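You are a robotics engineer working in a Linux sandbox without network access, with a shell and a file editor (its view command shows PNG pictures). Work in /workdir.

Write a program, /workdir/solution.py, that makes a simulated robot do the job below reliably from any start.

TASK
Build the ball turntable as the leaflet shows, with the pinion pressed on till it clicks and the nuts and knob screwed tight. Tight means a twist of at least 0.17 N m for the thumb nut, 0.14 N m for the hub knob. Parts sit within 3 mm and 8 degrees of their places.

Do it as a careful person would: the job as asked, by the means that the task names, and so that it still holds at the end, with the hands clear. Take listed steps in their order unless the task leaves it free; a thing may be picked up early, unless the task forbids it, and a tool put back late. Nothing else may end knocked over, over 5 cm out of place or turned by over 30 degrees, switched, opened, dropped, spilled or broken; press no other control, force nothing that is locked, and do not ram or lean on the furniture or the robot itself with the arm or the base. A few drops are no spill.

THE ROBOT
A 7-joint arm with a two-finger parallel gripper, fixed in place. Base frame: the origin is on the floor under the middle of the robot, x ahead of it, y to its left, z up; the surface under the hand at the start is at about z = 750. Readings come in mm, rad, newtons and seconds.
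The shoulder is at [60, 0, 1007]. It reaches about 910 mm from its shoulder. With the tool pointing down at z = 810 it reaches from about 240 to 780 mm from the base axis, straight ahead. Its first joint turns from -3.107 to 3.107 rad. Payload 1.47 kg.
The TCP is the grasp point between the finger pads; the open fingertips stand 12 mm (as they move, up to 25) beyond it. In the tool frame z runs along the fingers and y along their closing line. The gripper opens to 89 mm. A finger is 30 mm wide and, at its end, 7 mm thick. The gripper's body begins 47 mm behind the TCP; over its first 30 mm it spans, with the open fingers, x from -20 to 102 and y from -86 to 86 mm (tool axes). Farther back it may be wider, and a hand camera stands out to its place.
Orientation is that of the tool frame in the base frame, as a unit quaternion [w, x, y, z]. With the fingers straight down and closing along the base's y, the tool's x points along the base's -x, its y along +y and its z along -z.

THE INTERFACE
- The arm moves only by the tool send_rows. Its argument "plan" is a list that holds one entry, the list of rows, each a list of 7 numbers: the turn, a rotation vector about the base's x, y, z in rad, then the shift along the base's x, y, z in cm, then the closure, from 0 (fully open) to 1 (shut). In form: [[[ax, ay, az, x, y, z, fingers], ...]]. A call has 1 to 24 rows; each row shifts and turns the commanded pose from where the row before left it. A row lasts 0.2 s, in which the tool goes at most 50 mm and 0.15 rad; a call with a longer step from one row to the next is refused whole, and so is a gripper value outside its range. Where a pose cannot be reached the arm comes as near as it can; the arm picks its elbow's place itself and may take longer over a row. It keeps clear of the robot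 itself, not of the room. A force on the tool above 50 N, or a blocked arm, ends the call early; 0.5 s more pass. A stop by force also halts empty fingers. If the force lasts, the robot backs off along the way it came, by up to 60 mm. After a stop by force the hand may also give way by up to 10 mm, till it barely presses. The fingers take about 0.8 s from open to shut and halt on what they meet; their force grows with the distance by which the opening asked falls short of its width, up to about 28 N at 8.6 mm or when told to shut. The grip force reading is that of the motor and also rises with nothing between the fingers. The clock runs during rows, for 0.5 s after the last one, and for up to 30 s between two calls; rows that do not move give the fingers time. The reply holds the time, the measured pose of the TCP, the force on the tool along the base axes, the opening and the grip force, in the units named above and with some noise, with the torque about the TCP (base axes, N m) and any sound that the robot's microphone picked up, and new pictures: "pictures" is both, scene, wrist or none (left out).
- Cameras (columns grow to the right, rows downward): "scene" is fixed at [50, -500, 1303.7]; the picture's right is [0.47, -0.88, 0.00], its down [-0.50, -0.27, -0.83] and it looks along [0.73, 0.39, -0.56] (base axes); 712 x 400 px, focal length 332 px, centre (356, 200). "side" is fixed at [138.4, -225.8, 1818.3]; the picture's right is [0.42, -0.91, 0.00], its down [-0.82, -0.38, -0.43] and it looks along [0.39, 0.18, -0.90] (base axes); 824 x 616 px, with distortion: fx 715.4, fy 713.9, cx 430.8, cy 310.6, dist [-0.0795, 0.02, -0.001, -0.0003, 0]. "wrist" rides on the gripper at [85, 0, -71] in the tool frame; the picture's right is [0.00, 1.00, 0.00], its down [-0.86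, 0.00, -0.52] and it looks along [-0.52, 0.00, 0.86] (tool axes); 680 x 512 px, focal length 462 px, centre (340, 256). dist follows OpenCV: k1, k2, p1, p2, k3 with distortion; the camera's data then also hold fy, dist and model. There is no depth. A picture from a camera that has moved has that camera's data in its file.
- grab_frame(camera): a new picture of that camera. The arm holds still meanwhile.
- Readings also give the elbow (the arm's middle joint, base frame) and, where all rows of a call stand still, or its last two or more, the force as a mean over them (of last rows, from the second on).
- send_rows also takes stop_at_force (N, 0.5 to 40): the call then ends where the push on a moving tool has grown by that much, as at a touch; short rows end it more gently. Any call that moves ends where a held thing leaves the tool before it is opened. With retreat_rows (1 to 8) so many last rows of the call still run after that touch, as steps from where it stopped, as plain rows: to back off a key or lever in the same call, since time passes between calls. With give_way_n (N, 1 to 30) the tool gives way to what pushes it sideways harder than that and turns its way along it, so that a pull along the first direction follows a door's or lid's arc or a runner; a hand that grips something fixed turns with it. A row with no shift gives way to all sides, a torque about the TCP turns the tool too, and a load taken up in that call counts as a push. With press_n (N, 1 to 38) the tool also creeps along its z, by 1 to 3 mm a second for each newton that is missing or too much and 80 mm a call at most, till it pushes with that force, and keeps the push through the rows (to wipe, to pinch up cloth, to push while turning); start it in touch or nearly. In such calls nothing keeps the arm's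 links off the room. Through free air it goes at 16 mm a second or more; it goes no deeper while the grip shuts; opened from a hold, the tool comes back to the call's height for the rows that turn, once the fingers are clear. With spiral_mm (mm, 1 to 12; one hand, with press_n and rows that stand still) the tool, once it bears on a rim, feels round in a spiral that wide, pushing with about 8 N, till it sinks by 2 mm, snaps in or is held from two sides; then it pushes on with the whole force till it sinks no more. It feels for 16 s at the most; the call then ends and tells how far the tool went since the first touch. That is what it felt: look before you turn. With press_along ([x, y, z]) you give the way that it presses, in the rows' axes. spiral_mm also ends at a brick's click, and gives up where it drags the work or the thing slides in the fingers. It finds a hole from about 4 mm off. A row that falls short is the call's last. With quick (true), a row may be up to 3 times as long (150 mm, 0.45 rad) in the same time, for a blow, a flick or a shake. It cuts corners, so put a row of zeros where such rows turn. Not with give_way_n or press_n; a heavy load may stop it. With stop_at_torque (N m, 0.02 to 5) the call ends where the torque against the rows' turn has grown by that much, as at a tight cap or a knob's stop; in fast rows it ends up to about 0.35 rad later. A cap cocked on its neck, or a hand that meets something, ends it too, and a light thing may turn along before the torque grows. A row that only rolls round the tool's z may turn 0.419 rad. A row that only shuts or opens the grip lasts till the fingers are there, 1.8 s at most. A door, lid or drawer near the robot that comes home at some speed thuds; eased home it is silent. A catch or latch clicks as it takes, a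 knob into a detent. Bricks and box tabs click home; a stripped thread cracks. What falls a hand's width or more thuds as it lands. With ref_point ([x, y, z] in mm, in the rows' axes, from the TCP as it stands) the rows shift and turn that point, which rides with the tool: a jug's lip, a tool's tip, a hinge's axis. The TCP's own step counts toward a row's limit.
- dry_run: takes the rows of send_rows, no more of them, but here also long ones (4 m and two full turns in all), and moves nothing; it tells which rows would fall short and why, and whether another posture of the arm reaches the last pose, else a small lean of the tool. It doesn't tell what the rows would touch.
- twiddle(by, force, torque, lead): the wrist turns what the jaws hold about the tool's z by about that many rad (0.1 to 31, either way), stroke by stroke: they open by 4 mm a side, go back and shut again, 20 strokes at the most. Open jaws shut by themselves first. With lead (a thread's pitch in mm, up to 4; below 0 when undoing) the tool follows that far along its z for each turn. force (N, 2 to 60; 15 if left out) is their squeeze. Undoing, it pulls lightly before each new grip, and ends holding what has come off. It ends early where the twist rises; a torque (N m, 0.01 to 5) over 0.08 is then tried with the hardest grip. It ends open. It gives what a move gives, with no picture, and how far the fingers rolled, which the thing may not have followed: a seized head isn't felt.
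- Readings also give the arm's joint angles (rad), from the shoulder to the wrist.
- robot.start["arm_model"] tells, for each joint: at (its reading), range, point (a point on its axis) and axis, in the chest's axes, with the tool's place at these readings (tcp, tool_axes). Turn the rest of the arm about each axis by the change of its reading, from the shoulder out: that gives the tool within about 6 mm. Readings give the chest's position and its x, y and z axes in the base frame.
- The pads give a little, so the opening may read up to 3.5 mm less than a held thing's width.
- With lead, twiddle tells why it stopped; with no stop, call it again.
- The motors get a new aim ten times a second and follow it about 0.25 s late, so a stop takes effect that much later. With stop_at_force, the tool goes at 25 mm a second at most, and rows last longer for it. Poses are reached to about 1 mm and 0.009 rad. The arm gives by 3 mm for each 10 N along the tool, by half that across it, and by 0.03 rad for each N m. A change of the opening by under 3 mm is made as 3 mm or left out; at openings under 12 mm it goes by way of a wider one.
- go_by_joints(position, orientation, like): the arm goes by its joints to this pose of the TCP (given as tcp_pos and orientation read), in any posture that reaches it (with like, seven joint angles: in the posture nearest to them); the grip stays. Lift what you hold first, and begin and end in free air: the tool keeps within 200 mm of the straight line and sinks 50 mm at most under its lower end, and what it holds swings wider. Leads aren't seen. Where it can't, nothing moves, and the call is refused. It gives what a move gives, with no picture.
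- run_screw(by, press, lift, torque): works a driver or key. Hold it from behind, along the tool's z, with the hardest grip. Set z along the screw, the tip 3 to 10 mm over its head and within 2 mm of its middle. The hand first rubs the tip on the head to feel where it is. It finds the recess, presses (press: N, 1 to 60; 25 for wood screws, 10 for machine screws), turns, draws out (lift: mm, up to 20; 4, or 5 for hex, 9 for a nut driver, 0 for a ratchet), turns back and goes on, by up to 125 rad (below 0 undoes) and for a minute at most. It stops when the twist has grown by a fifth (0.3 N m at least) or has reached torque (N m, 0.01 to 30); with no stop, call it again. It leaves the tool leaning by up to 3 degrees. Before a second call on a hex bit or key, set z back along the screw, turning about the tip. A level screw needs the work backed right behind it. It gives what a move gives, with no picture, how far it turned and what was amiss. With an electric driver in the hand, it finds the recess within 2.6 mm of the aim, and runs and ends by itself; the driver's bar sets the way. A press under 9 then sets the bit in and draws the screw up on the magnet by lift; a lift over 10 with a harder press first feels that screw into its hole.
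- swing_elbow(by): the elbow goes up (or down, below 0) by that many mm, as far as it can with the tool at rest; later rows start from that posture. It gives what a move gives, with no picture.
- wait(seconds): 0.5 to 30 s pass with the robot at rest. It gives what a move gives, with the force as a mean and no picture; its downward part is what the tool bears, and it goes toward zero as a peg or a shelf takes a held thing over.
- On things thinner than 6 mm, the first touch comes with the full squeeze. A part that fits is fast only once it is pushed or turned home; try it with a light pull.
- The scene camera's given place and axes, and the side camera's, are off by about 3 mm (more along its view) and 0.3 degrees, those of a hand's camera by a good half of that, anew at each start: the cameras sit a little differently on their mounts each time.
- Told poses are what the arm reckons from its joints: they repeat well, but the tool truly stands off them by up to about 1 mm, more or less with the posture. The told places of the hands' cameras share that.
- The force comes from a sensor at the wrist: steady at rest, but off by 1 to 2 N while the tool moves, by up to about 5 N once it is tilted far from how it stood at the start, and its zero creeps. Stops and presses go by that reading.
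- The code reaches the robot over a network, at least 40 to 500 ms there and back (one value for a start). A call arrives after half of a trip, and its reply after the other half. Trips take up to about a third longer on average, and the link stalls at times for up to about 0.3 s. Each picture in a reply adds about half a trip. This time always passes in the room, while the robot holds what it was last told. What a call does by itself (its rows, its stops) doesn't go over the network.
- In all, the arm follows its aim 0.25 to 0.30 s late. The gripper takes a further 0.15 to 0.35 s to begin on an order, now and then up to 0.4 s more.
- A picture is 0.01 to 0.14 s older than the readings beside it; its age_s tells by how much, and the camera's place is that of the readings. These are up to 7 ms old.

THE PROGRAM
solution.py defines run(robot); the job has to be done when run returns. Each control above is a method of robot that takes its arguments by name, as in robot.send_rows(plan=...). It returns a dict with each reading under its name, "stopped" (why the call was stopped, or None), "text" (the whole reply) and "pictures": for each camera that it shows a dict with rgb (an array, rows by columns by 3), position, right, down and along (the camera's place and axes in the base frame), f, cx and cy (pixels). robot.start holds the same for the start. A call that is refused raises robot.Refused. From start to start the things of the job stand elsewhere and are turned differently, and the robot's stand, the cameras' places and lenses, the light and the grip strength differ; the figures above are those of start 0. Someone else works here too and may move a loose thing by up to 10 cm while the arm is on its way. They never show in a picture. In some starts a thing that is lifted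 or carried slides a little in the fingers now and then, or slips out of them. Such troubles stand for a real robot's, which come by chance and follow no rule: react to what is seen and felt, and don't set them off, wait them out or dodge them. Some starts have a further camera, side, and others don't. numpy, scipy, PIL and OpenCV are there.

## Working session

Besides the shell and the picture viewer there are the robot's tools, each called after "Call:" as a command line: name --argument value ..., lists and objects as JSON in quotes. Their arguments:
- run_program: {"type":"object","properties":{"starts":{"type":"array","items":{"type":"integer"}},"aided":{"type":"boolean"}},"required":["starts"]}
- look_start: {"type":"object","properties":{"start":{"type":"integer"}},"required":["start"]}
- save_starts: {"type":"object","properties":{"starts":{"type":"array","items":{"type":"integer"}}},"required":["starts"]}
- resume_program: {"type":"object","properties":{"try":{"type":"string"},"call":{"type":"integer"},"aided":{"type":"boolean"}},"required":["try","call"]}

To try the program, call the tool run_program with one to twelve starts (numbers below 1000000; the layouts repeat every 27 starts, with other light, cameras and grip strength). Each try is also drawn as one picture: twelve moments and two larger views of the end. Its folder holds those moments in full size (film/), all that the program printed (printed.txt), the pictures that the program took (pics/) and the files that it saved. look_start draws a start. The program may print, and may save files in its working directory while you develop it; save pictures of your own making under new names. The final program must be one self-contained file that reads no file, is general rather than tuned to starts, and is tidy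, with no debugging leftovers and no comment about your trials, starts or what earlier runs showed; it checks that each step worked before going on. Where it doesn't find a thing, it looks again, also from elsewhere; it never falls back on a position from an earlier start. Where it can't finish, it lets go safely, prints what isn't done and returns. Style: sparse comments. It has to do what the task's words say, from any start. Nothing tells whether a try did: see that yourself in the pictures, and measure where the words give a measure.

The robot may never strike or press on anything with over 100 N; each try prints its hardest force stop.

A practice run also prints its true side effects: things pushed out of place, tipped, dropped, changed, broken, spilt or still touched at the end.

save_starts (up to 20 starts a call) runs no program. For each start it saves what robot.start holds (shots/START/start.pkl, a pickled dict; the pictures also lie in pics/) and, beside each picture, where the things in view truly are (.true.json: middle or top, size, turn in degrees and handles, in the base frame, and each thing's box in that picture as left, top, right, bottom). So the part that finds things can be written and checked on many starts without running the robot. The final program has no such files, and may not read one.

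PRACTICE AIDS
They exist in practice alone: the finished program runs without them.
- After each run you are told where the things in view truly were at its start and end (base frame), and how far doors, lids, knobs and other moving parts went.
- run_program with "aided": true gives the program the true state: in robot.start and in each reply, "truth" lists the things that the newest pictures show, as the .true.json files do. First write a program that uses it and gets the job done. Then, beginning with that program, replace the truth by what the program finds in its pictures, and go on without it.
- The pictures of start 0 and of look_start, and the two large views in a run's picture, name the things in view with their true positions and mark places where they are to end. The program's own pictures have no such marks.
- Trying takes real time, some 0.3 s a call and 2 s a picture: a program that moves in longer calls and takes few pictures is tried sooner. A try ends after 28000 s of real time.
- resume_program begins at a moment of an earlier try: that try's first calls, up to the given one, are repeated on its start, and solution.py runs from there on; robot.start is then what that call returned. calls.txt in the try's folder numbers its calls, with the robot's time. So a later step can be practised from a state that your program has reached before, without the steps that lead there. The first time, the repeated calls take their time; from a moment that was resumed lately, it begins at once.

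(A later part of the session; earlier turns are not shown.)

```bash
cd /workdir && sed -n 900,1300p solution.py
```

```text
    usable = np.float32(sample(usable, uv))
    blur = (step - 0.95) * view.f / (view.eye[2] - ground)
    field = edge_field(sample(cv2.GaussianBlur(view.rgb, (0, 0), blur), uv)) * usable[..., None]
    tint = usable * sample(view.coloured(kind.colour), uv)
    tint = cv2.GaussianBlur(tint, (0, 0), 0.4 * min(kind.radius, 30) / step)

    poses = [rest] if blurred else turnings(kind, rest, step, kind.middle)
    half, merits = int(max(kind.radius, kind.height) / step) + 2, []
    for pose in poses:
        kernel = np.zeros((2, 2 * half + 1, 2 * half + 1), np.float32)
        col, row = np.int32(np.round(pose(points[shown])[:, :2] / step + half)).T
        expected = -doubled(unit((tangents[shown] @ pose.R.T)[:, :2])) / shown.sum()
        for k in (0, 1):
            np.add.at(kernel[k], (row, col), expected[:, k])
        merits.append(sum(cv2.filter2D(field[..., k], -1, kernel[k], borderType=cv2.BORDER_CONSTANT)
                          for k in (0, 1)))
    merit = np.max(merits, axis=0) * np.minimum(tint / kind.share, 1)
    merit *= np.hypot(*np.meshgrid(xs - SHOULDER[0], ys)) < 840
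    peaks = (merit > 0.12) & (merit == cv2.dilate(merit, np.ones((9, 9), np.uint8)))
    for row, col in zip(*np.nonzero(peaks)):
        pose = kind.resting(tilt) if blurred else poses[np.argmax([m[row, col] for m in merits])]
        spot = vec(xs[col], ys[row], ground + level)
        yield merit[row, col], Pose(pose.p + spot - level * UP, pose.R), spot, view


def candidates(kind, views, floor, known=(), ignored=(), most=7, tipped=False):
    """Things of this kind that the views may show resting on the floor, the likeliest first."""
    found, ground = [], max(floor(SHOULDER), MAT)
    for tilt in kind.tilts if tipped or kind is TUBE else (0,):
        rough = [g for view in views for g in glimpses(kind, tilt, view, ground, ignored)]
        spots = []
        for merit, pose, spot, view in sorted(rough, key=lambda glimpse: -glimpse[0]):
            if len(spots) == most or any(norm(spot - s) < 0.5 * kind.radius + 9 for s in spots):
                continue
            spots.append(spot)
            ray = (view.eye - spot) / (view.eye - spot)[2]
            pose = Pose(pose.p + (floor(spot) - ground) * ray, pose.R)
            others = hiders(known, kind, pose)
            poses, reach = tooth_turns(kind, pose), 3
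            if tilt and kind.shape.toothless:
                poses, reach = turnings(kind, pose, 1.5, kind.middle), 10
            pose, _ = scan(kind.shape, poses, [view], grid(reach, 1), others)
            seen = [v for v in showing(views, spot) if v is not view] + [view]
            if len(seen) > 1:
                pose, _ = scan(kind.shape, [pose], seen, np.arange(-7.5, 14, 1.5)[:, None] * ray,
                               others)
            thing = refine(kind, pose, seen, others)
            if kind.shape.toothless and not tilt:  # teeth blur from afar
                thing.merit = max(thing.merit, merit - 0.42)
            sunk = floor(thing.pose.p) - thing.pose(kind.cloud)[:, 2].min()
            thing.merit *= 1 - np.clip((sunk - 8) / 6, 0, 0.7)
            found.append(thing)
    return sorted(found, key=lambda thing: -thing.merit)


# ------------------------------------------------------------------- planning

KEEP_OUT = np.vstack([
    [(155 + 0.57 * z, y, z - 18) for z in range(0, 260, 10) for y in range(-270, 280, 10)],
    [(x, -635, z) for x in range(-400, 420, 15) for z in range(-18, 600, 15)],
    Shape().box(np.min(BIN, axis=0), np.max(BIN, axis=0)).surface(7)])
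FLIP = turn((PI, 0, 0))


def hand_boxes(gap):
    """The half of the hand with y > 0, as boxes in the tool frame."""
    y, tip = gap / 2, fingertip(gap)
    return [((-16, y, tip - 20), (16, y + 7, tip)), ((-16, y, tip - 42), (16, y + 14, tip - 17)),
            ((-19, y + 4, -80), (19, y + 34, tip - 42)),
            ((-19, y + 4, -80), (19, y + 44, tip - 60)),
            ((-22, 0, -80), (102, 50, -47)), ((-50, 0, -300), (110, 60, -77))]


def clearance(tool, boxes, cloud):
    P = tool.inv()(cloud)
    P[:, 1] = abs(P[:, 1])
    P = P[(abs(P[:, 0] - 20) < 130) & (P[:, 1] < 130)]
    gaps = [norm(np.maximum(np.maximum(low - P, P - high), 0)).min(initial=30)
            for low, high in boxes]
    return min(gaps)


@functools.lru_cache
def hand_corners(gap):
    """The points of the hand that come nearest to the table; the body's have a margin."""
    tips = [(x, side * (gap / 2 + y), fingertip(gap) - back) for side in (-1, 1) for y in (0, 7, 14)
            for x, back in ((-15, 3), (-12, 0), (0, 0), (12, 0), (15, 3))]
    return np.array(tips + [(x, side * high[1], high[2] + 4) for low, high in hand_boxes(gap)[2:]
                            for x in (low[0] - 4, high[0] + 4) for side in (-1, 1)])


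def spins(count):
    return [spun(a) for a in np.arange(count) * 2 * PI / count]


def right_way_up(kind, pose):
    """The poses that look the same as this one and are fit to start from."""
    flipped = pose @ Pose(2 * kind.middle, FLIP)
    return [p for p in (pose, flipped) if p.tilt < 2.2] if kind.flips else [pose]


def grasps(kind, tilt, goal):
    """Tool poses in the part's frame, each with a cost, to take it from one tilt to another."""
    tip = fingertip(kind.width)
    if 0 < goal < PI and abs(tilt - goal) < 0.4:
        for side in (-PI / 2, PI / 2):
            for lean in (0, -0.4, 0.4):
                R = DOWN @ turn((0, side + lean, 0))
                yield Pose(UP * np.mean(kind.grip) - R @ (0, 0, tip - 0.2 * kind.width), R), 0
            R = DOWN @ turn((0, side, 0)) @ about_z(PI / 2)
            yield Pose(kind.middle - R @ (0, 0, fingertip(kind.height) - 0.2 * kind.width), R), 3
        return
    end = Pose(UP * sum(kind.grip), FLIP) if tilt > 2.4 else Pose()
    leans = (0.5, 0.57, 0.65, 0.8, 0.95, 1.1) if abs(tilt - goal) > 1.1 else (0, 0.2, 0.4, 0.6)
    for lean, shift, offset, height in itertools.product(
            sorted({*leans, *np.negative(leans)}), (0, -6, 6, -9, 9), kind.offsets,
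            np.linspace(kind.grip[0], kind.grip[1] - 2.5, 6)):
        R = DOWN @ turn((0, lean, 0))
        tool = end @ Pose(vec(offset, 0, height) - R @ (shift, 0, tip), R)
        if tool([(-15, 0, tip), (15, 0, tip)])[:, 2].min() >= kind.ledge:
            yield tool, 40 * abs(lean) + 0.4 * abs(shift) + 100 / (kind.grip[1] - height)


def posture_cost(tool):
    """Infinite where the arm can't go; else least with the fingers down and room to spare."""
    lean, spare = np.arccos(np.clip(-tool.R[2, 2], -1, 1)), spare_reach(raised(tool, 30))
    if lean > 1.25 or spare < 0 or norm(tool((0, 0, -247))[:2]) < 265:
        return np.inf
    roll, bend, wrist = wrist_joints(tool)
    bent = np.sin(bend) * np.cos(roll)
    if bent < 0.1 or abs(wrist) > 2.8:
        return np.inf
    inward = -tool.R[:2, 2] @ unit((tool.p - SHOULDER)[:2])
    return (10 * (lean + max(inward, 0)) + 30 * max(0.35 - bent, 0) + 0.2 * max(15 - spare, 0)
            + max(abs(wrist) - 1.8, 0))


def room_cost(room):
    return np.inf if room < 1.5 else 30 / room - 1


def angle_between(a, b):
    return np.arccos(np.clip((np.sum(a.R * b.R) - 1) / 2, -1, 1))


class Trouble(Exception):
    """A step went wrong and has to be tried afresh."""


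class Seat:
    """Where a part belongs on another; it enters from so high and may drop the last bit."""

    def __init__(self, kind, on=None, at=(0, 0), z=0, entry=0, turns=24, drops=(0,), pitch=0,
                 tilt=0):
        self.kind, self.on, self.at, self.entry = kind, on, vec(*at, z), entry
        self.turns, self.drops, self.pitch, self.tilt = turns, drops, pitch, tilt
        self.thing, self.tried = None, False

    def target(self):
        under = self.on.thing.pose if self.on else Pose()
        return Pose(under.p) @ spun(under.yaw) @ Pose(self.at)

    def ways(self, hold):
        """The poses, in the target's frame, in which a part so held may come to rest."""
        if not self.tilt:
            return spins(self.turns)
        roll = spun(-np.arctan2(hold.R[2, 1], hold.R[2, 0]))
        return [spin @ self.kind.resting(self.tilt) @ roll for spin in spins(self.turns)]

    def twist(self, pose):
        return wrap(pose.yaw - self.target().yaw, 2 * PI / self.turns) if self.turns < 24 else 0

    def holds(self, thing):
        miss = thing.pose.p - self.target().p
        return (norm(miss[:2]) < 2.5 and abs(miss[2]) < 2.9 and abs(self.twist(thing.pose)) < 0.09
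                and thing.pose.tilt < 0.09)


def leaflet():
    """The seats, in the order of the leaflet's steps."""
    base = Seat(BASE)
    motor = Seat(MOTOR, base, CRADLE, 0, 8, turns=1)
    platter = Seat(PLATTER, base, AXLE, 72, 26, turns=3)
    stands = [Seat(STAND, platter, at, 5.7, 4) for at in BOSSES]
    return [base, Seat(BEARING, base, AXLE, 28, 70, drops=(0, 4, 8, 12)), motor,
            Seat(DOUBLE_GEAR, base, (0, 0), 27.3, 24), Seat(PINION, motor, (0, 0), 27, 10.5),
            Seat(BIG_GEAR, base, AXLE, 35, 63),
            *[Seat(TUBE, base, at, 0, 56, drops=(0, 4, 8, 12, 20, 30, 40)) for at in STUDS],
            Seat(BRIDGE, base, (0, 0), 46, 10, turns=2, drops=(1, 3)),
            *[Seat(NUT, base, at, 51, 6, drops=(5,), pitch=1.0) for at in STUDS], platter,
            Seat(KNOB, platter, (0, 0), 20, 7, drops=(5,), pitch=1.25), *stands,
            *[Seat(BALL, stand, (0, 0), 27.9, 6) for stand in stands]]


class Bench:
    """What is known of the things on the table, and where that leaves room for the hand."""

    def __init__(self):
        self.seats = leaflet()
        self.things, self.shunned = [], []
        self.held = self.hold = None

    @property
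    def base(self):
        return self.seats[0].thing

    @property
    def placed(self):
        return [t for t in self.things if t.placed]

    def others(self, thing):
        return [t for t in self.things if t is not thing and t is not self.held]

    def loose(self, kind):
        return [t for t in self.things if t.kind is kind and not t.placed]

    def wanted(self, kind):
        return sum(seat.kind is kind and not seat.thing for seat in self.seats)

    def cloud(self, near, radius=220, without=None):
        parts = [t.pose(t.kind.cloud) for t in self.others(without)]
        cloud = np.vstack(parts + [self.base.pose(KEEP_OUT)])
        return cloud[norm(cloud[:, :2] - near[:2]) < radius]

    def floor(self, points, margin=0.0):
        xy = self.base.pose.inv()(points)[..., :2]
        on = [np.all((xy + margin > low) & (xy - margin < high), axis=-1)
              for low, high in ((PLATE_BOX[0][:2], PLATE_BOX[-1][:2]), MAT_CORNERS)]
        return np.select(on, [PLATE, MAT], TABLE)

    def grounded(self, tool, gap):
        points = tool(hand_corners(gap))
        return (points[:, 2] - self.floor(points, 3)).min() < 1.2

    def route(self, start, goal, gaps):
        """Up, across and down, no higher than the things on the way call for."""
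        boxes = [box for gap in gaps for box in hand_boxes(gap)]
        if self.held:
            P = self.hold(self.held.kind.cloud)
            boxes.append(((P[:, 0].min(), 0, P[:, 2].min()),
                          (P[:, 0].max(), abs(P[:, 1]).max(), P[:, 2].max())))
        cloud = self.cloud((start.p + goal.p) / 2, norm(goal.p - start.p) / 2 + 220)[::2]
        lowest = max(start.p[2], goal.p[2])
        for z in np.arange(lowest, max(lowest + 1, 1100), 15):
            ends = [within_reach(raised(pose, z - pose.p[2])) for pose in (start, goal)]
            if all(clearance(pose, boxes, cloud) > 14 for pose in between(*ends, 20)):
                break
        return [*ends, goal]

    def overlook(self, point, near, pitch=0.5, distance=170):
        """A tool pose, turned much like near, with the camera on the point; at 0.5 from above."""
        cloud, best = self.cloud(point)[::2], (np.inf, None)
        for spin, lean, extra in itertools.product(spins(12), (0.5, 0.25, 0), (0, 50, 100)):
            R = spin.R @ DOWN @ turn((0, lean, 0))
            tool = Pose(point - R @ LENS((0, -0.1 * distance, distance + extra)), R)
            cost = (posture_cost(tool) + 40 * abs(lean - pitch) + 0.06 * extra
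                    + 2 * angle_between(tool, near))
            if cost < best[0] and clearance(tool, hand_boxes(OPEN), cloud) > 15:
                best = (cost, tool)
        if not best[1]:
            raise Trouble("it is out of reach")
        return best[1]

    def placing(self, seat, hold, cloud, slack=0.0):
        """The cheapest way to bring a part so held to its seat: cost, its pose there, drop."""
        span, target, best = seat.kind.span(hold), seat.target(), (np.inf, None, 0)
        boxes = hand_boxes(span) + hand_boxes(span + 7)[:4]
        liked = -2 if seat.on else azimuth(target.p) - PI / 2
        for drop, way in itertools.product(seat.drops, seat.ways(hold)):
            tool = raised(target @ way, drop) @ hold.inv()
            cost = posture_cost(tool) + drop + 0.7 * abs(wrap(yaw_and_lean(tool)[0] - liked))
            if (cost < best[0] and spare_reach(raised(tool, seat.entry + 10 - drop)) > 0
                    and not self.grounded(tool, span)):
                cost += room_cost(clearance(tool, boxes, cloud) + slack)
                best = min(best, (cost, way, drop), key=lambda option: option[0])
        return best

    def grasp_options(self, thing, seat, near):
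        kind = thing.kind
        shunned = [tool for tool in self.shunned if norm(tool.p - thing.middle) < 70]
        for pose in right_way_up(kind, thing.pose):
            sides = spins(kind.sides or 24)
            if 0.7 < pose.tilt < 2.4:
                level = np.arctan2(pose.R[2, 1], pose.R[2, 0])
                sides = [spun(level + side + roll)
                         for side in (0, PI) for roll in (0, -0.25, 0.25, -0.5, 0.5)]
            for index, (grasp, cost) in enumerate(grasps(kind, pose.tilt, seat.tilt)):
                if seat.pitch and grasp.R[2, 2] > -0.999:
                    continue
                for side in sides:
                    tool = pose @ side @ grasp
                    extra = posture_cost(tool) + 1.5 * angle_between(tool, near) + sum(
                        15 * max(0, 1 - angle_between(tool, other)) for other in shunned)
                    yield cost + extra, index, pose, tool

    def plan_grasp(self, thing, seat, near):
        """How to take the thing to bring it to the seat: its pose, the tool's, the opening."""
        kind, best, placings = thing.kind, (np.inf,), {}
        cloud, around = (self.cloud(p, without=thing) for p in (thing.pose.p, seat.target().p))
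        sunk = np.clip(self.floor(thing.middle) - thing.pose(kind.cloud)[:, 2].min(), 0, 1.5)
        for cost, index, pose, tool in sorted(self.grasp_options(thing, seat, near),
                                              key=lambda option: option[0]):
            if cost >= best[0]:
                break
            hold = tool.inv() @ pose
            span = kind.span(hold)
            if any(self.grounded(raised(tool, sunk), gap) for gap in (span, span + 18)):
                continue
            room, opening = min(
                (room_cost(clearance(tool, hand_boxes(gap) + hand_boxes(span)[:2], cloud)) + extra,
                 gap) for gap, extra in ((span + 18, 0), (span + 9, 3)))
            if cost + room < best[0]:
                key = index if seat.turns == 24 else id(tool)
                if key not in placings:
                    placings[key] = self.placing(seat, hold, around)[0]
                if cost + room + placings[key] < best[0]:
                    best = (cost + room + placings[key], pose, tool, opening)
        return best[1:]

    def spare_seat(self, thing, tilt=0):
        """A free ring for a ball; for other parts bare table, far enough out to lean the hand."""
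        def merit(spot):
            room = norm((self.cloud(spot, without=thing) - spot)[:, :2]).min(initial=200)
            return (min(room, thing.kind.radius + 90) - 0.02 * norm(spot - thing.pose.p)
                    + 0.2 * min(norm(spot[:2]), 500))

        bare = [(x, y, TABLE - PLATE) for x in (-175, -205) for y in range(-350, 380, 30)]
        spot = max(self.base.pose(RINGS if thing.kind is BALL else bare), key=merit)
        return Seat(thing.kind, None, spot[:2], spot[2], 8, drops=(0, 2, 4, 6, 8), tilt=tilt)

    def plan(self, thing, seat, near):
        """The thing's next stop and the grasp for it; a tipped one is righted stop by stop."""
        kind = thing.kind
        tilt = min(pose.tilt for pose in right_way_up(kind, thing.pose))
        stops = [seat] if tilt < (0.15 if seat.pitch else 1.1) or kind is TUBE else []
        rests = kind.tilts[:2] if tilt < 2.4 else (kind.tilts[1], PI)
        for stop in stops + [self.spare_seat(thing, rest) for rest in rests]:
            grasp = self.plan_grasp(thing, stop, near)
            if grasp:
                return stop, *grasp
        raise Trouble("there is no way to take it")


# -------------------------------------------------------------------- the job

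class Fitter(Bench):
    def __init__(self, robot):
        super().__init__()
        self.arm = Arm(robot)
        self.lens = LENS
        self.doubts = []
        self.surveys = self.searches = 0

    # Looking

    def look(self, *goals):
        return View(self.arm.move(*goals, rest=2, picture=True), self.lens)

    def go(self, goal, gap=None):
        """Goes there over whatever is in the way and takes a picture."""
        arm, step = self.arm, 22 if self.held else 48
        for again in (False, True):
            if again or arm.awry and not self.held:
                arm.straighten()
            up, *rest = self.route(arm.aim, goal, [arm.gap] + [gap] * (gap is not None))
            rows = arm.rows_to(up, step)
            if gap is not None:
                arm.open_to(gap)
            rows += [row for pose in rest for row in arm.rows_to(pose, step)]
            reply = arm.send(rows + arm.still(2), picture=True)
            self.check_grip()
            if reply["stopped"]:
                break
            if norm(arm.pose.p - goal.p) < 4 and angle_between(arm.pose, goal) < 0.05:
                arm.aim = Pose(arm.pose.p, goal.R)
                return View(reply, self.lens)
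        raise Trouble("the arm didn't get there")

    def views_of(self, point):
        """A picture from over the point and then, if asked for, a slanting one from elsewhere."""
        yield self.go(self.overlook(point, self.arm.aim), OPEN)
        yield self.go(self.overlook(point, spun(2) @ self.arm.aim, 0), OPEN)

    def survey(self):
        """Pictures of the whole table, each time from other places."""
        arm, (dx, dy) = self.arm, ((0, 0), (-60, 50), (40, -50))[self.surveys % 3]
        poses = [camera_at(vec(520 + dx, 0.65 * y + 60 + dy, 1180), (550, y, TABLE))
                 for y in (420, 210, 0, -210, -400)]
        self.surveys += 1
        if self.base:
            return [self.go(pose, OPEN) for pose in poses[::1 if arm.aim.p[1] > 0 else -1]]
        arm.grip(OPEN)
        arm.by_joints(poses[0])
        views = [self.look(pose) for pose in poses]
        self.lens = lens_from_fingers(views)
        for view in views:
            view.calibrate(self.lens)
        return views

    def find_base(self):
        views = self.survey()
```

```bash
cd /workdir && sed -n 1300,1700p solution.py
```

```text
        views = self.survey()
        for base in candidates(BASE, views, lambda p: MAT, most=4)[:3]:
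            view = self.look(hand(base.pose.p + 200 * UP, -PI / 2),
                             hand(base.pose.p + (0, 20, 140), -PI / 2))
            pose, _ = scan(BASE.shape, [base.pose], [view], grid(5, 0.7))
            found = fit(BASE.shape, pose, [view], (3, 3, 2, 0.003, 0.003, 0.02))
            if found.support > 0.6:
                base.pose, base.placed = found.pose, True
                self.things, self.seats[0].thing = [base], base
                return self.list_parts(views)
        raise Trouble("it is nowhere to be seen")

    def trust(self, thing):
        """Halves with each failure to take such a thing from there."""
        return 0.5 ** sum(kind is thing.kind and norm(middle - thing.middle) < 12
                          for kind, middle in self.doubts)

    def list_parts(self, views, on_base=False):
        """Takes the likeliest things in the views for the parts that are still to go on."""
        ignored = [self.base.pose(hull)
                   for hull in [LEAFLET, BIN, WALL] + [PLATE_BOX] * (not on_base)]
        found = [t for t in self.things if not t.placed]
        for thing in found:
            thing.merit = min(thing.merit, 0.35)
        for kind in {seat.kind: 0 for seat in self.seats if not seat.thing}:
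            for thing in candidates(kind, views, self.floor, self.placed, ignored,
                                    tipped=self.surveys > 1):
                if thing.merit > 0.13:
                    thing.merit *= self.trust(thing)
                    found.append(thing)
        self.things = self.placed
        for thing in sorted(found, key=lambda t: -t.merit):
            if (len(self.loose(thing.kind)) < self.wanted(thing.kind)
                    and not any(overlap(thing, other) for other in self.things[1:])):
                self.things.append(thing)

    def close_survey(self):
        views = []
        for k, (y, x) in enumerate(itertools.product((-330, -170, -10, 150, 310), (-170, 80))):
            point = self.base.pose((x, y, 0))
            try:
                views.append(self.go(self.overlook(point, hand(point, 2.0 * k), 0.5, 290), OPEN))
            except Trouble:
                continue
        return views

    def choose(self, kind):
        """The likeliest loose part of this kind; if one is missing, it is looked for first."""
        if len(self.loose(kind)) < self.wanted(kind):
            self.searches += 1
            self.list_parts(self.survey())
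            if self.searches % 3 == 0 or not self.loose(kind):
                self.list_parts(self.close_survey(), on_base=True)
        if not self.loose(kind):
            raise Trouble("it is nowhere to be seen")
        return max(self.loose(kind), key=lambda thing: thing.merit)

    def hiding(self, thing, view):
        held = [(self.held.kind.shape, view.tool @ self.hold)] if self.held else []
        return hiders(self.others(thing), thing.kind, thing.pose) + held

    def measure(self, thing, views):
        """Brings a loose thing's pose up to date; tells whether the last view still shows it.

        A thing that can tip over is tried in each of the ways that it may rest.
        """
        kind, others = thing.kind, self.hiding(thing, views[-1])
        best = locate(kind, tooth_turns(kind, thing.pose), views, others)
        bar = best.merit + (0.02 if len(views) > 1 else 0.08)
        floor, lowest = self.floor(thing.middle), thing.pose(kind.cloud)[:, 2].min()
        ground = lowest if lowest > floor + 15 else floor
        for rest in map(kind.resting, kind.tilts if len(kind.tilts) > 1 else ()):
            spot = views[0].on_plane(views[0].project(thing.middle), ground + rest(kind.middle)[2])
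            rest.p += spot - rest(kind.middle)
            other = locate(kind, turnings(kind, rest, 1.2, kind.middle), views, others)
            if other.merit > bar:
                best, bar = other, other.merit
        _, latest = scan(kind.shape, [best.pose], views[-1:], grid(1.5, 0.5), others)
        if min(best.merit, latest) < 0.2:
            return False
        thing.pose = best.pose
        return True

    def follow(self, thing, view):
        """Fits a thing that hardly moves to a new picture, which has its own small errors."""
        found = fit(thing.kind.shape, thing.pose, [view], (0.8, 0.8, 0.4, 0.002, 0.002,
                    0.002 if thing is self.base else 0.02), self.hiding(thing, view))
        if found.count > 40 and found.support > 0.4:
            thing.pose = found.pose
        return found

    def measure_hold(self, view):
        """Where the part is in the hand; it may have slid, or rolled if it is round."""
        kind, tool = self.held.kind, view.tool
        if kind is BALL:  # it gives in the grip, which spoils its outline
            return None
        rolls = np.arange(-8, 9) * 0.02 if kind.repeats and not kind.sides else [0]
        poses = [tool @ self.hold @ spun(roll) for roll in rolls]
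        down = unit(-UP + tool.R[:, 1] * tool.R[2, 1])
        (rolled, same), (slid, merit) = (
            scan(kind.shape, poses, [view], np.arange(*span, 0.4)[:, None] * down)
            for span in ((-1.2, 1.3), (-6, 14)))
        prior = tool.inv() @ (slid if merit > same + 0.06 else Pose(poses[0].p, rolled.R))
        found = fit(kind.shape, prior, [view], (1, 0.3, 0.6, 0.005, 0.02, 0.05), in_hand=True)
        if found.support > 0.35:
            self.hold = found.pose
        return found

    def at_seat(self, seat, views):
        """The part as the views show it at its seat, or hung up above it."""
        kind, target = seat.kind, seat.target()
        others = hiders(self.placed, kind, target)
        shifts = np.vstack([grid(1.6, 0.8) + z * UP for z in np.arange(-1, seat.entry + 6)])
        pose, _ = scan(kind.shape, turnings(kind, target, 0.8, UP), views, shifts, others)
        thing = refine(kind, pose, views, others)
        if kind is MOTOR:
            thing.pose = facing(thing.pose, views)
        return thing

    def find_at(self, seat, *views):
        """Looks from two places whether a part is at the seat, and notes it."""
        middle = seat.target()(seat.kind.middle)
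        for view in self.views_of(middle):
            views += (view,)
            if len(views) > 1:
                thing = self.at_seat(seat, views[-2:])
                if thing.merit > 0.25 and (seat.pitch or seat.holds(thing)):
                    break
        self.things = [t for t in self.things if t.placed or norm((t.middle - middle)[:2]) > 8]
        if thing.merit > 0.25:
            self.things.append(thing)
            return thing
        self.note_stray(seat.kind, views[-2:])

    def note_stray(self, kind, views):
        """Looks for a part that has come to lie on the work; that one is to be taken first."""
        def touching(thing, margin):
            points = thing.pose(kind.cloud)
            return max(t.kind.shape.contains(t.pose.inv()(points), margin).mean()
                       for t in self.placed)

        found = [thing for z in np.arange(PLATE, max(t.middle[2] for t in self.placed) + 25, 20)
                 for thing in candidates(kind, views, lambda p: z, self.placed, most=3, tipped=True)
                 if thing.merit > 0.4 and self.trust(thing) > 0.2
                 and touching(thing, 4) > 0 and touching(thing, 0.5) < 0.4]
        if found:
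            stray = Thing(kind, max(found, key=lambda thing: thing.merit).pose, 1.0)
            self.things = [t for t in self.things if t.placed or not overlap(t, stray)] + [stray]

    # Handling

    def check_grip(self):
        arm = self.arm
        if self.held and "left the tool" in arm.stopped:
            arm.send(arm.still(4))
        if self.held and arm.gap < self.held.kind.shut + 1.5:
            self.things.remove(self.held)
            self.held = None
            raise Trouble("it slipped out of the fingers")

    def sight(self, thing):
        for view in self.views_of(thing.middle):
            if self.measure(thing, [view]):
                return view
        raise Trouble("it isn't where it was seen")

    def approach(self, thing, seat):
        """Measures the thing and brings the hand before it; gives its next stop and the grasp."""
        arm, views = self.arm, [self.sight(thing)]
        while len(views) < 6:
            stop, thing.pose, tool, opening = self.plan(thing, seat, arm.aim)
            depth = fingertip(opening) - tool.inv()(thing.pose(thing.kind.cloud))[:, 2].min()
            ready = backed(tool, depth + 12)
            if norm(ready.p - arm.aim.p) < 12 and angle_between(ready, arm.aim) < 0.2:
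                arm.open_to(opening)
                arm.move(ready)
                return stop, tool
            views.append(self.go(ready, opening))
            if not self.measure(thing, views):
                break
        raise Trouble("it isn't where it was seen")

    def take(self, thing, tool):
        arm, kind, ready, opening = self.arm, thing.kind, self.arm.aim, self.arm.gap
        self.shunned.append(tool)
        arm.move(backed(tool, 10), tool, step=10, stop_at_force=6)
        why = "the hand met something"
        if not arm.stopped:
            arm.grip(kind.shut)
            why = "the fingers missed it"
            planned, reached = tool.inv() @ thing.pose, arm.pose.inv() @ thing.pose
            span = kind.span(planned)
            if (kind.shut + 1.5 if kind.shut else span - 4) < arm.gap < span + 4:
                self.hold = Pose((reached.p[0], planned.p[1], reached.p[2]), planned.R)
                arm.move(raised(arm.aim, 10), step=5, stop_at_force=15)
                why = "it is stuck"
                if "force" not in arm.stopped:
                    self.held = thing
                    view = self.look(raised(arm.aim, 15))
                    self.check_grip()
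                    return self.measure_hold(view)
            arm.grip(opening)
        arm.move(ready, step=10)
        raise Trouble(why)

    def pick(self, thing, seat):
        """Takes the thing; gives the seat, or the stop on the way there, that it is held for."""
        try:
            stop, tool = self.approach(thing, seat)
            self.take(thing, tool)
            return stop
        except Trouble:
            if thing in self.things:
                self.things.remove(thing)
                self.doubts.append((thing.kind, thing.middle))
            raise

    def line_up(self, seat):
        """Brings the part just over its seat; gives its height there and the drop."""
        _, way, drop = self.placing(seat, self.hold, self.cloud(seat.target().p), 1.3)
        if not way:
            raise Trouble("there is no room for the hand")
        view = self.go(raised(seat.target() @ way, seat.entry + 10) @ self.hold.inv())
        self.measure_hold(view)
        if seat.on:
            self.follow(seat.on.thing, view)
        tool = seat.target() @ way @ self.hold.inv()
        self.arm.settle(raised(tool, seat.entry + 2.5), 0.35 if seat.on else 2)
        self.check_grip()
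        return self.arm.pose.p[2] - tool.p[2], drop

    def height_over(self, seat):
        view = self.look()
        self.check_grip()
        self.measure_hold(view)
        return (view.tool(self.hold.p) - seat.target().p)[2]

    def let_go(self):
        thing, self.held = self.held, None
        thing.pose = self.arm.pose @ self.hold
        self.arm.grip(thing.kind.span(self.hold) + 9)

    def back_off(self):
        self.arm.move(backed(self.arm.aim, 12), step=4)
        return self.look(within_reach(backed(self.arm.aim, 28)))

    def square_up(self, seat):
        """The platter turns freely; the part in the hand takes it back to its place."""
        arm, pose = self.arm, self.arm.pose @ self.hold
        axle, twist = pose.p, seat.twist(pose)
        if seat.kind is STAND:
            axle = seat.on.thing.pose.p
            twist = np.cross(seat.target().p - axle, pose.p - axle)[2] / norm(seat.at[:2]) ** 2
        if seat.kind in (PLATTER, STAND) and abs(twist) > 0.03:
            arm.move(arm.aim.turned(about_z(-twist), arm.pose.inv()(axle)), step=2)

    def slide_on(self, seat):
        arm = self.arm
        for _ in range(3):
            height, drop = self.line_up(seat)
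            for _ in range(2):
                touched = arm.lower(height - drop + 1, 3, 5)
                height = self.height_over(seat)
                if touched and height > drop + 1.5:
                    arm.press(8, 6, spiral_mm=3)
                    height = self.height_over(seat)
                if height < drop + 1.5:
                    break
            if height < max(drop + 2.5, seat.entry - 15):
                self.square_up(seat)
                return self.let_go()
            arm.move(raised(arm.aim, seat.entry + 6 - height), step=5)
        raise Trouble("it doesn't go on")

    def lay_on(self, seat):
        height, _ = self.line_up(seat)
        touched = self.arm.lower(height + 16, 1.5, 3)
        self.check_grip()
        if not touched:
            raise Trouble("it finds nothing to rest on")
        self.let_go()

    def start_thread(self, seat):
        height, _ = self.line_up(seat)
        if not self.arm.lower(height + 8, 1, 4) or self.height_over(seat) > seat.entry + 2.5:
            raise Trouble("it doesn't meet its thread")
        self.held.pose, self.held = self.arm.pose @ self.hold, None
        self.arm.twiddle(by=6, lead=seat.pitch, force=20, torque=TIGHT)

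    def free_yaw(self, thing, point, gap):
        """The hand straight down at the point, turned so that it has the most room."""
        cloud = self.cloud(point, without=thing)
        return min((hand(point, yaw) for yaw in np.arange(12) * PI / 6), key=lambda tool: (
            posture_cost(tool) + room_cost(clearance(tool, hand_boxes(gap), cloud))
            + 3 * max(abs(wrist_joints(tool)[2]) - 1, 0) + angle_between(tool, self.arm.aim)))

    def tighten(self, thing, seat):
        """Turns the part down, with the pads over its whole rim, till the twist is reached."""
        arm, kind = self.arm, thing.kind
        for _ in range(5):
            z = max(thing.pose.p[2], seat.target().p[2]) + kind.grip[0] + fingertip(kind.width)
            tool = self.free_yaw(thing, vec(*thing.pose.p[:2], z), kind.width + 12)
            self.go(raised(tool, kind.height + 8), kind.width + 12)
            arm.move(tool, step=5, stop_at_force=5)
            if arm.pose.p[2] > z + 3:
                break
            if "torque asked for" in arm.twiddle(by=31, lead=seat.pitch, force=20, torque=TIGHT):
                return
            found = self.at_seat(seat, [self.look()])
            if found.merit > 0.25:
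                thing.pose = found.pose
        self.back_off()
        raise Trouble("it doesn't get tight")

    def press_home(self, thing):
        """Pushes on the part's top with shut fingers till it clicks."""
        arm, top = self.arm, thing.pose.p + UP * (thing.kind.height + fingertip(0))
        tool = self.free_yaw(thing, top - 2 * UP, 0)
        for force in (22, 30, 38):
            if "snap" in arm.heard:
                return
            self.go(raised(tool, 18), 0)
            arm.settle(raised(tool, 8), 0.8)
            if arm.lower(11, 1, 4):
                arm.press(force, 12)
            arm.move(raised(tool, 18), step=5)
        if "snap" not in arm.heard:
            raise Trouble("it doesn't click home")

    def bring(self, thing, seat):
        for _ in range(4):
            stop = self.pick(thing, seat)
            if stop is seat:
                seat.tried, self.arm.heard = True, ""
                place = self.lay_on if seat.kind is BALL else self.slide_on
                return self.start_thread(seat) if seat.pitch else place(seat)
            self.lay_on(stop)
            self.back_off()
        raise Trouble("it can't be taken the right way up")

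    def secure_balls(self):
        """A ball on the brink of the mat would roll off the table, so it goes into a ring."""
        for ball in self.loose(BALL):
            if self.floor(ball.middle, 2) > self.floor(ball.middle, -2):
                self.lay_on(self.pick(ball, self.spare_seat(ball)))
                self.back_off()

    def fit_part(self, seat):
        if seat.kind is not BALL:
            self.secure_balls()
        thing = self.find_at(seat) if seat.tried else None
        if not thing or not (seat.pitch or seat.holds(thing)):
            self.bring(thing or self.choose(seat.kind), seat)
            thing = self.find_at(seat, self.back_off())
        if thing and seat.pitch:
            self.tighten(thing, seat)
            thing = self.find_at(seat, self.back_off())
        if not thing or not seat.holds(thing):
            raise Trouble("it doesn't sit right")
        if seat.kind is PINION:
            self.press_home(thing)
        thing.placed, seat.thing = True, thing

    def complete(self, seat):
        """Fills the seat; on a second call, checks that it still is filled."""
        if seat.thing:
            seat.thing.placed, seat.thing = False, None
        self.searches, self.shunned = 0, []
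        for _ in range(12):
            try:
                return self.find_base() if seat.kind is BASE else self.fit_part(seat)
            except (Trouble, self.arm.robot.Refused) as trouble:
                why = f"{seat.kind.name}: {trouble}"
                print(why)
                self.free_hand()
        raise Trouble(why)

    def free_hand(self):
        self.arm.aim = self.arm.pose
        try:
            if self.held:
                self.lay_on(self.spare_seat(self.held))
                self.back_off()
        except Trouble:
            if self.held:
                self.arm.lower(self.arm.pose.p[2] - TABLE, 5, 4)
                self.let_go()
                self.back_off()


def run(robot):
    fitter = Fitter(robot)
    try:
        for seat in fitter.seats + [s for s in fitter.seats if s.kind is BALL]:
            fitter.complete(seat)
        print("The turntable is built.")
    except (Trouble, robot.Refused) as why:
        fitter.free_hand()
        left = ", ".join(seat.kind.name for seat in fitter.seats if not seat.thing)
        print(f"Stopped at {why}. Not done: {left}.")
    fitter.arm.move(within_reach(raised(fitter.arm.aim, max(1030 - fitter.arm.aim.p[2], 0))))
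```

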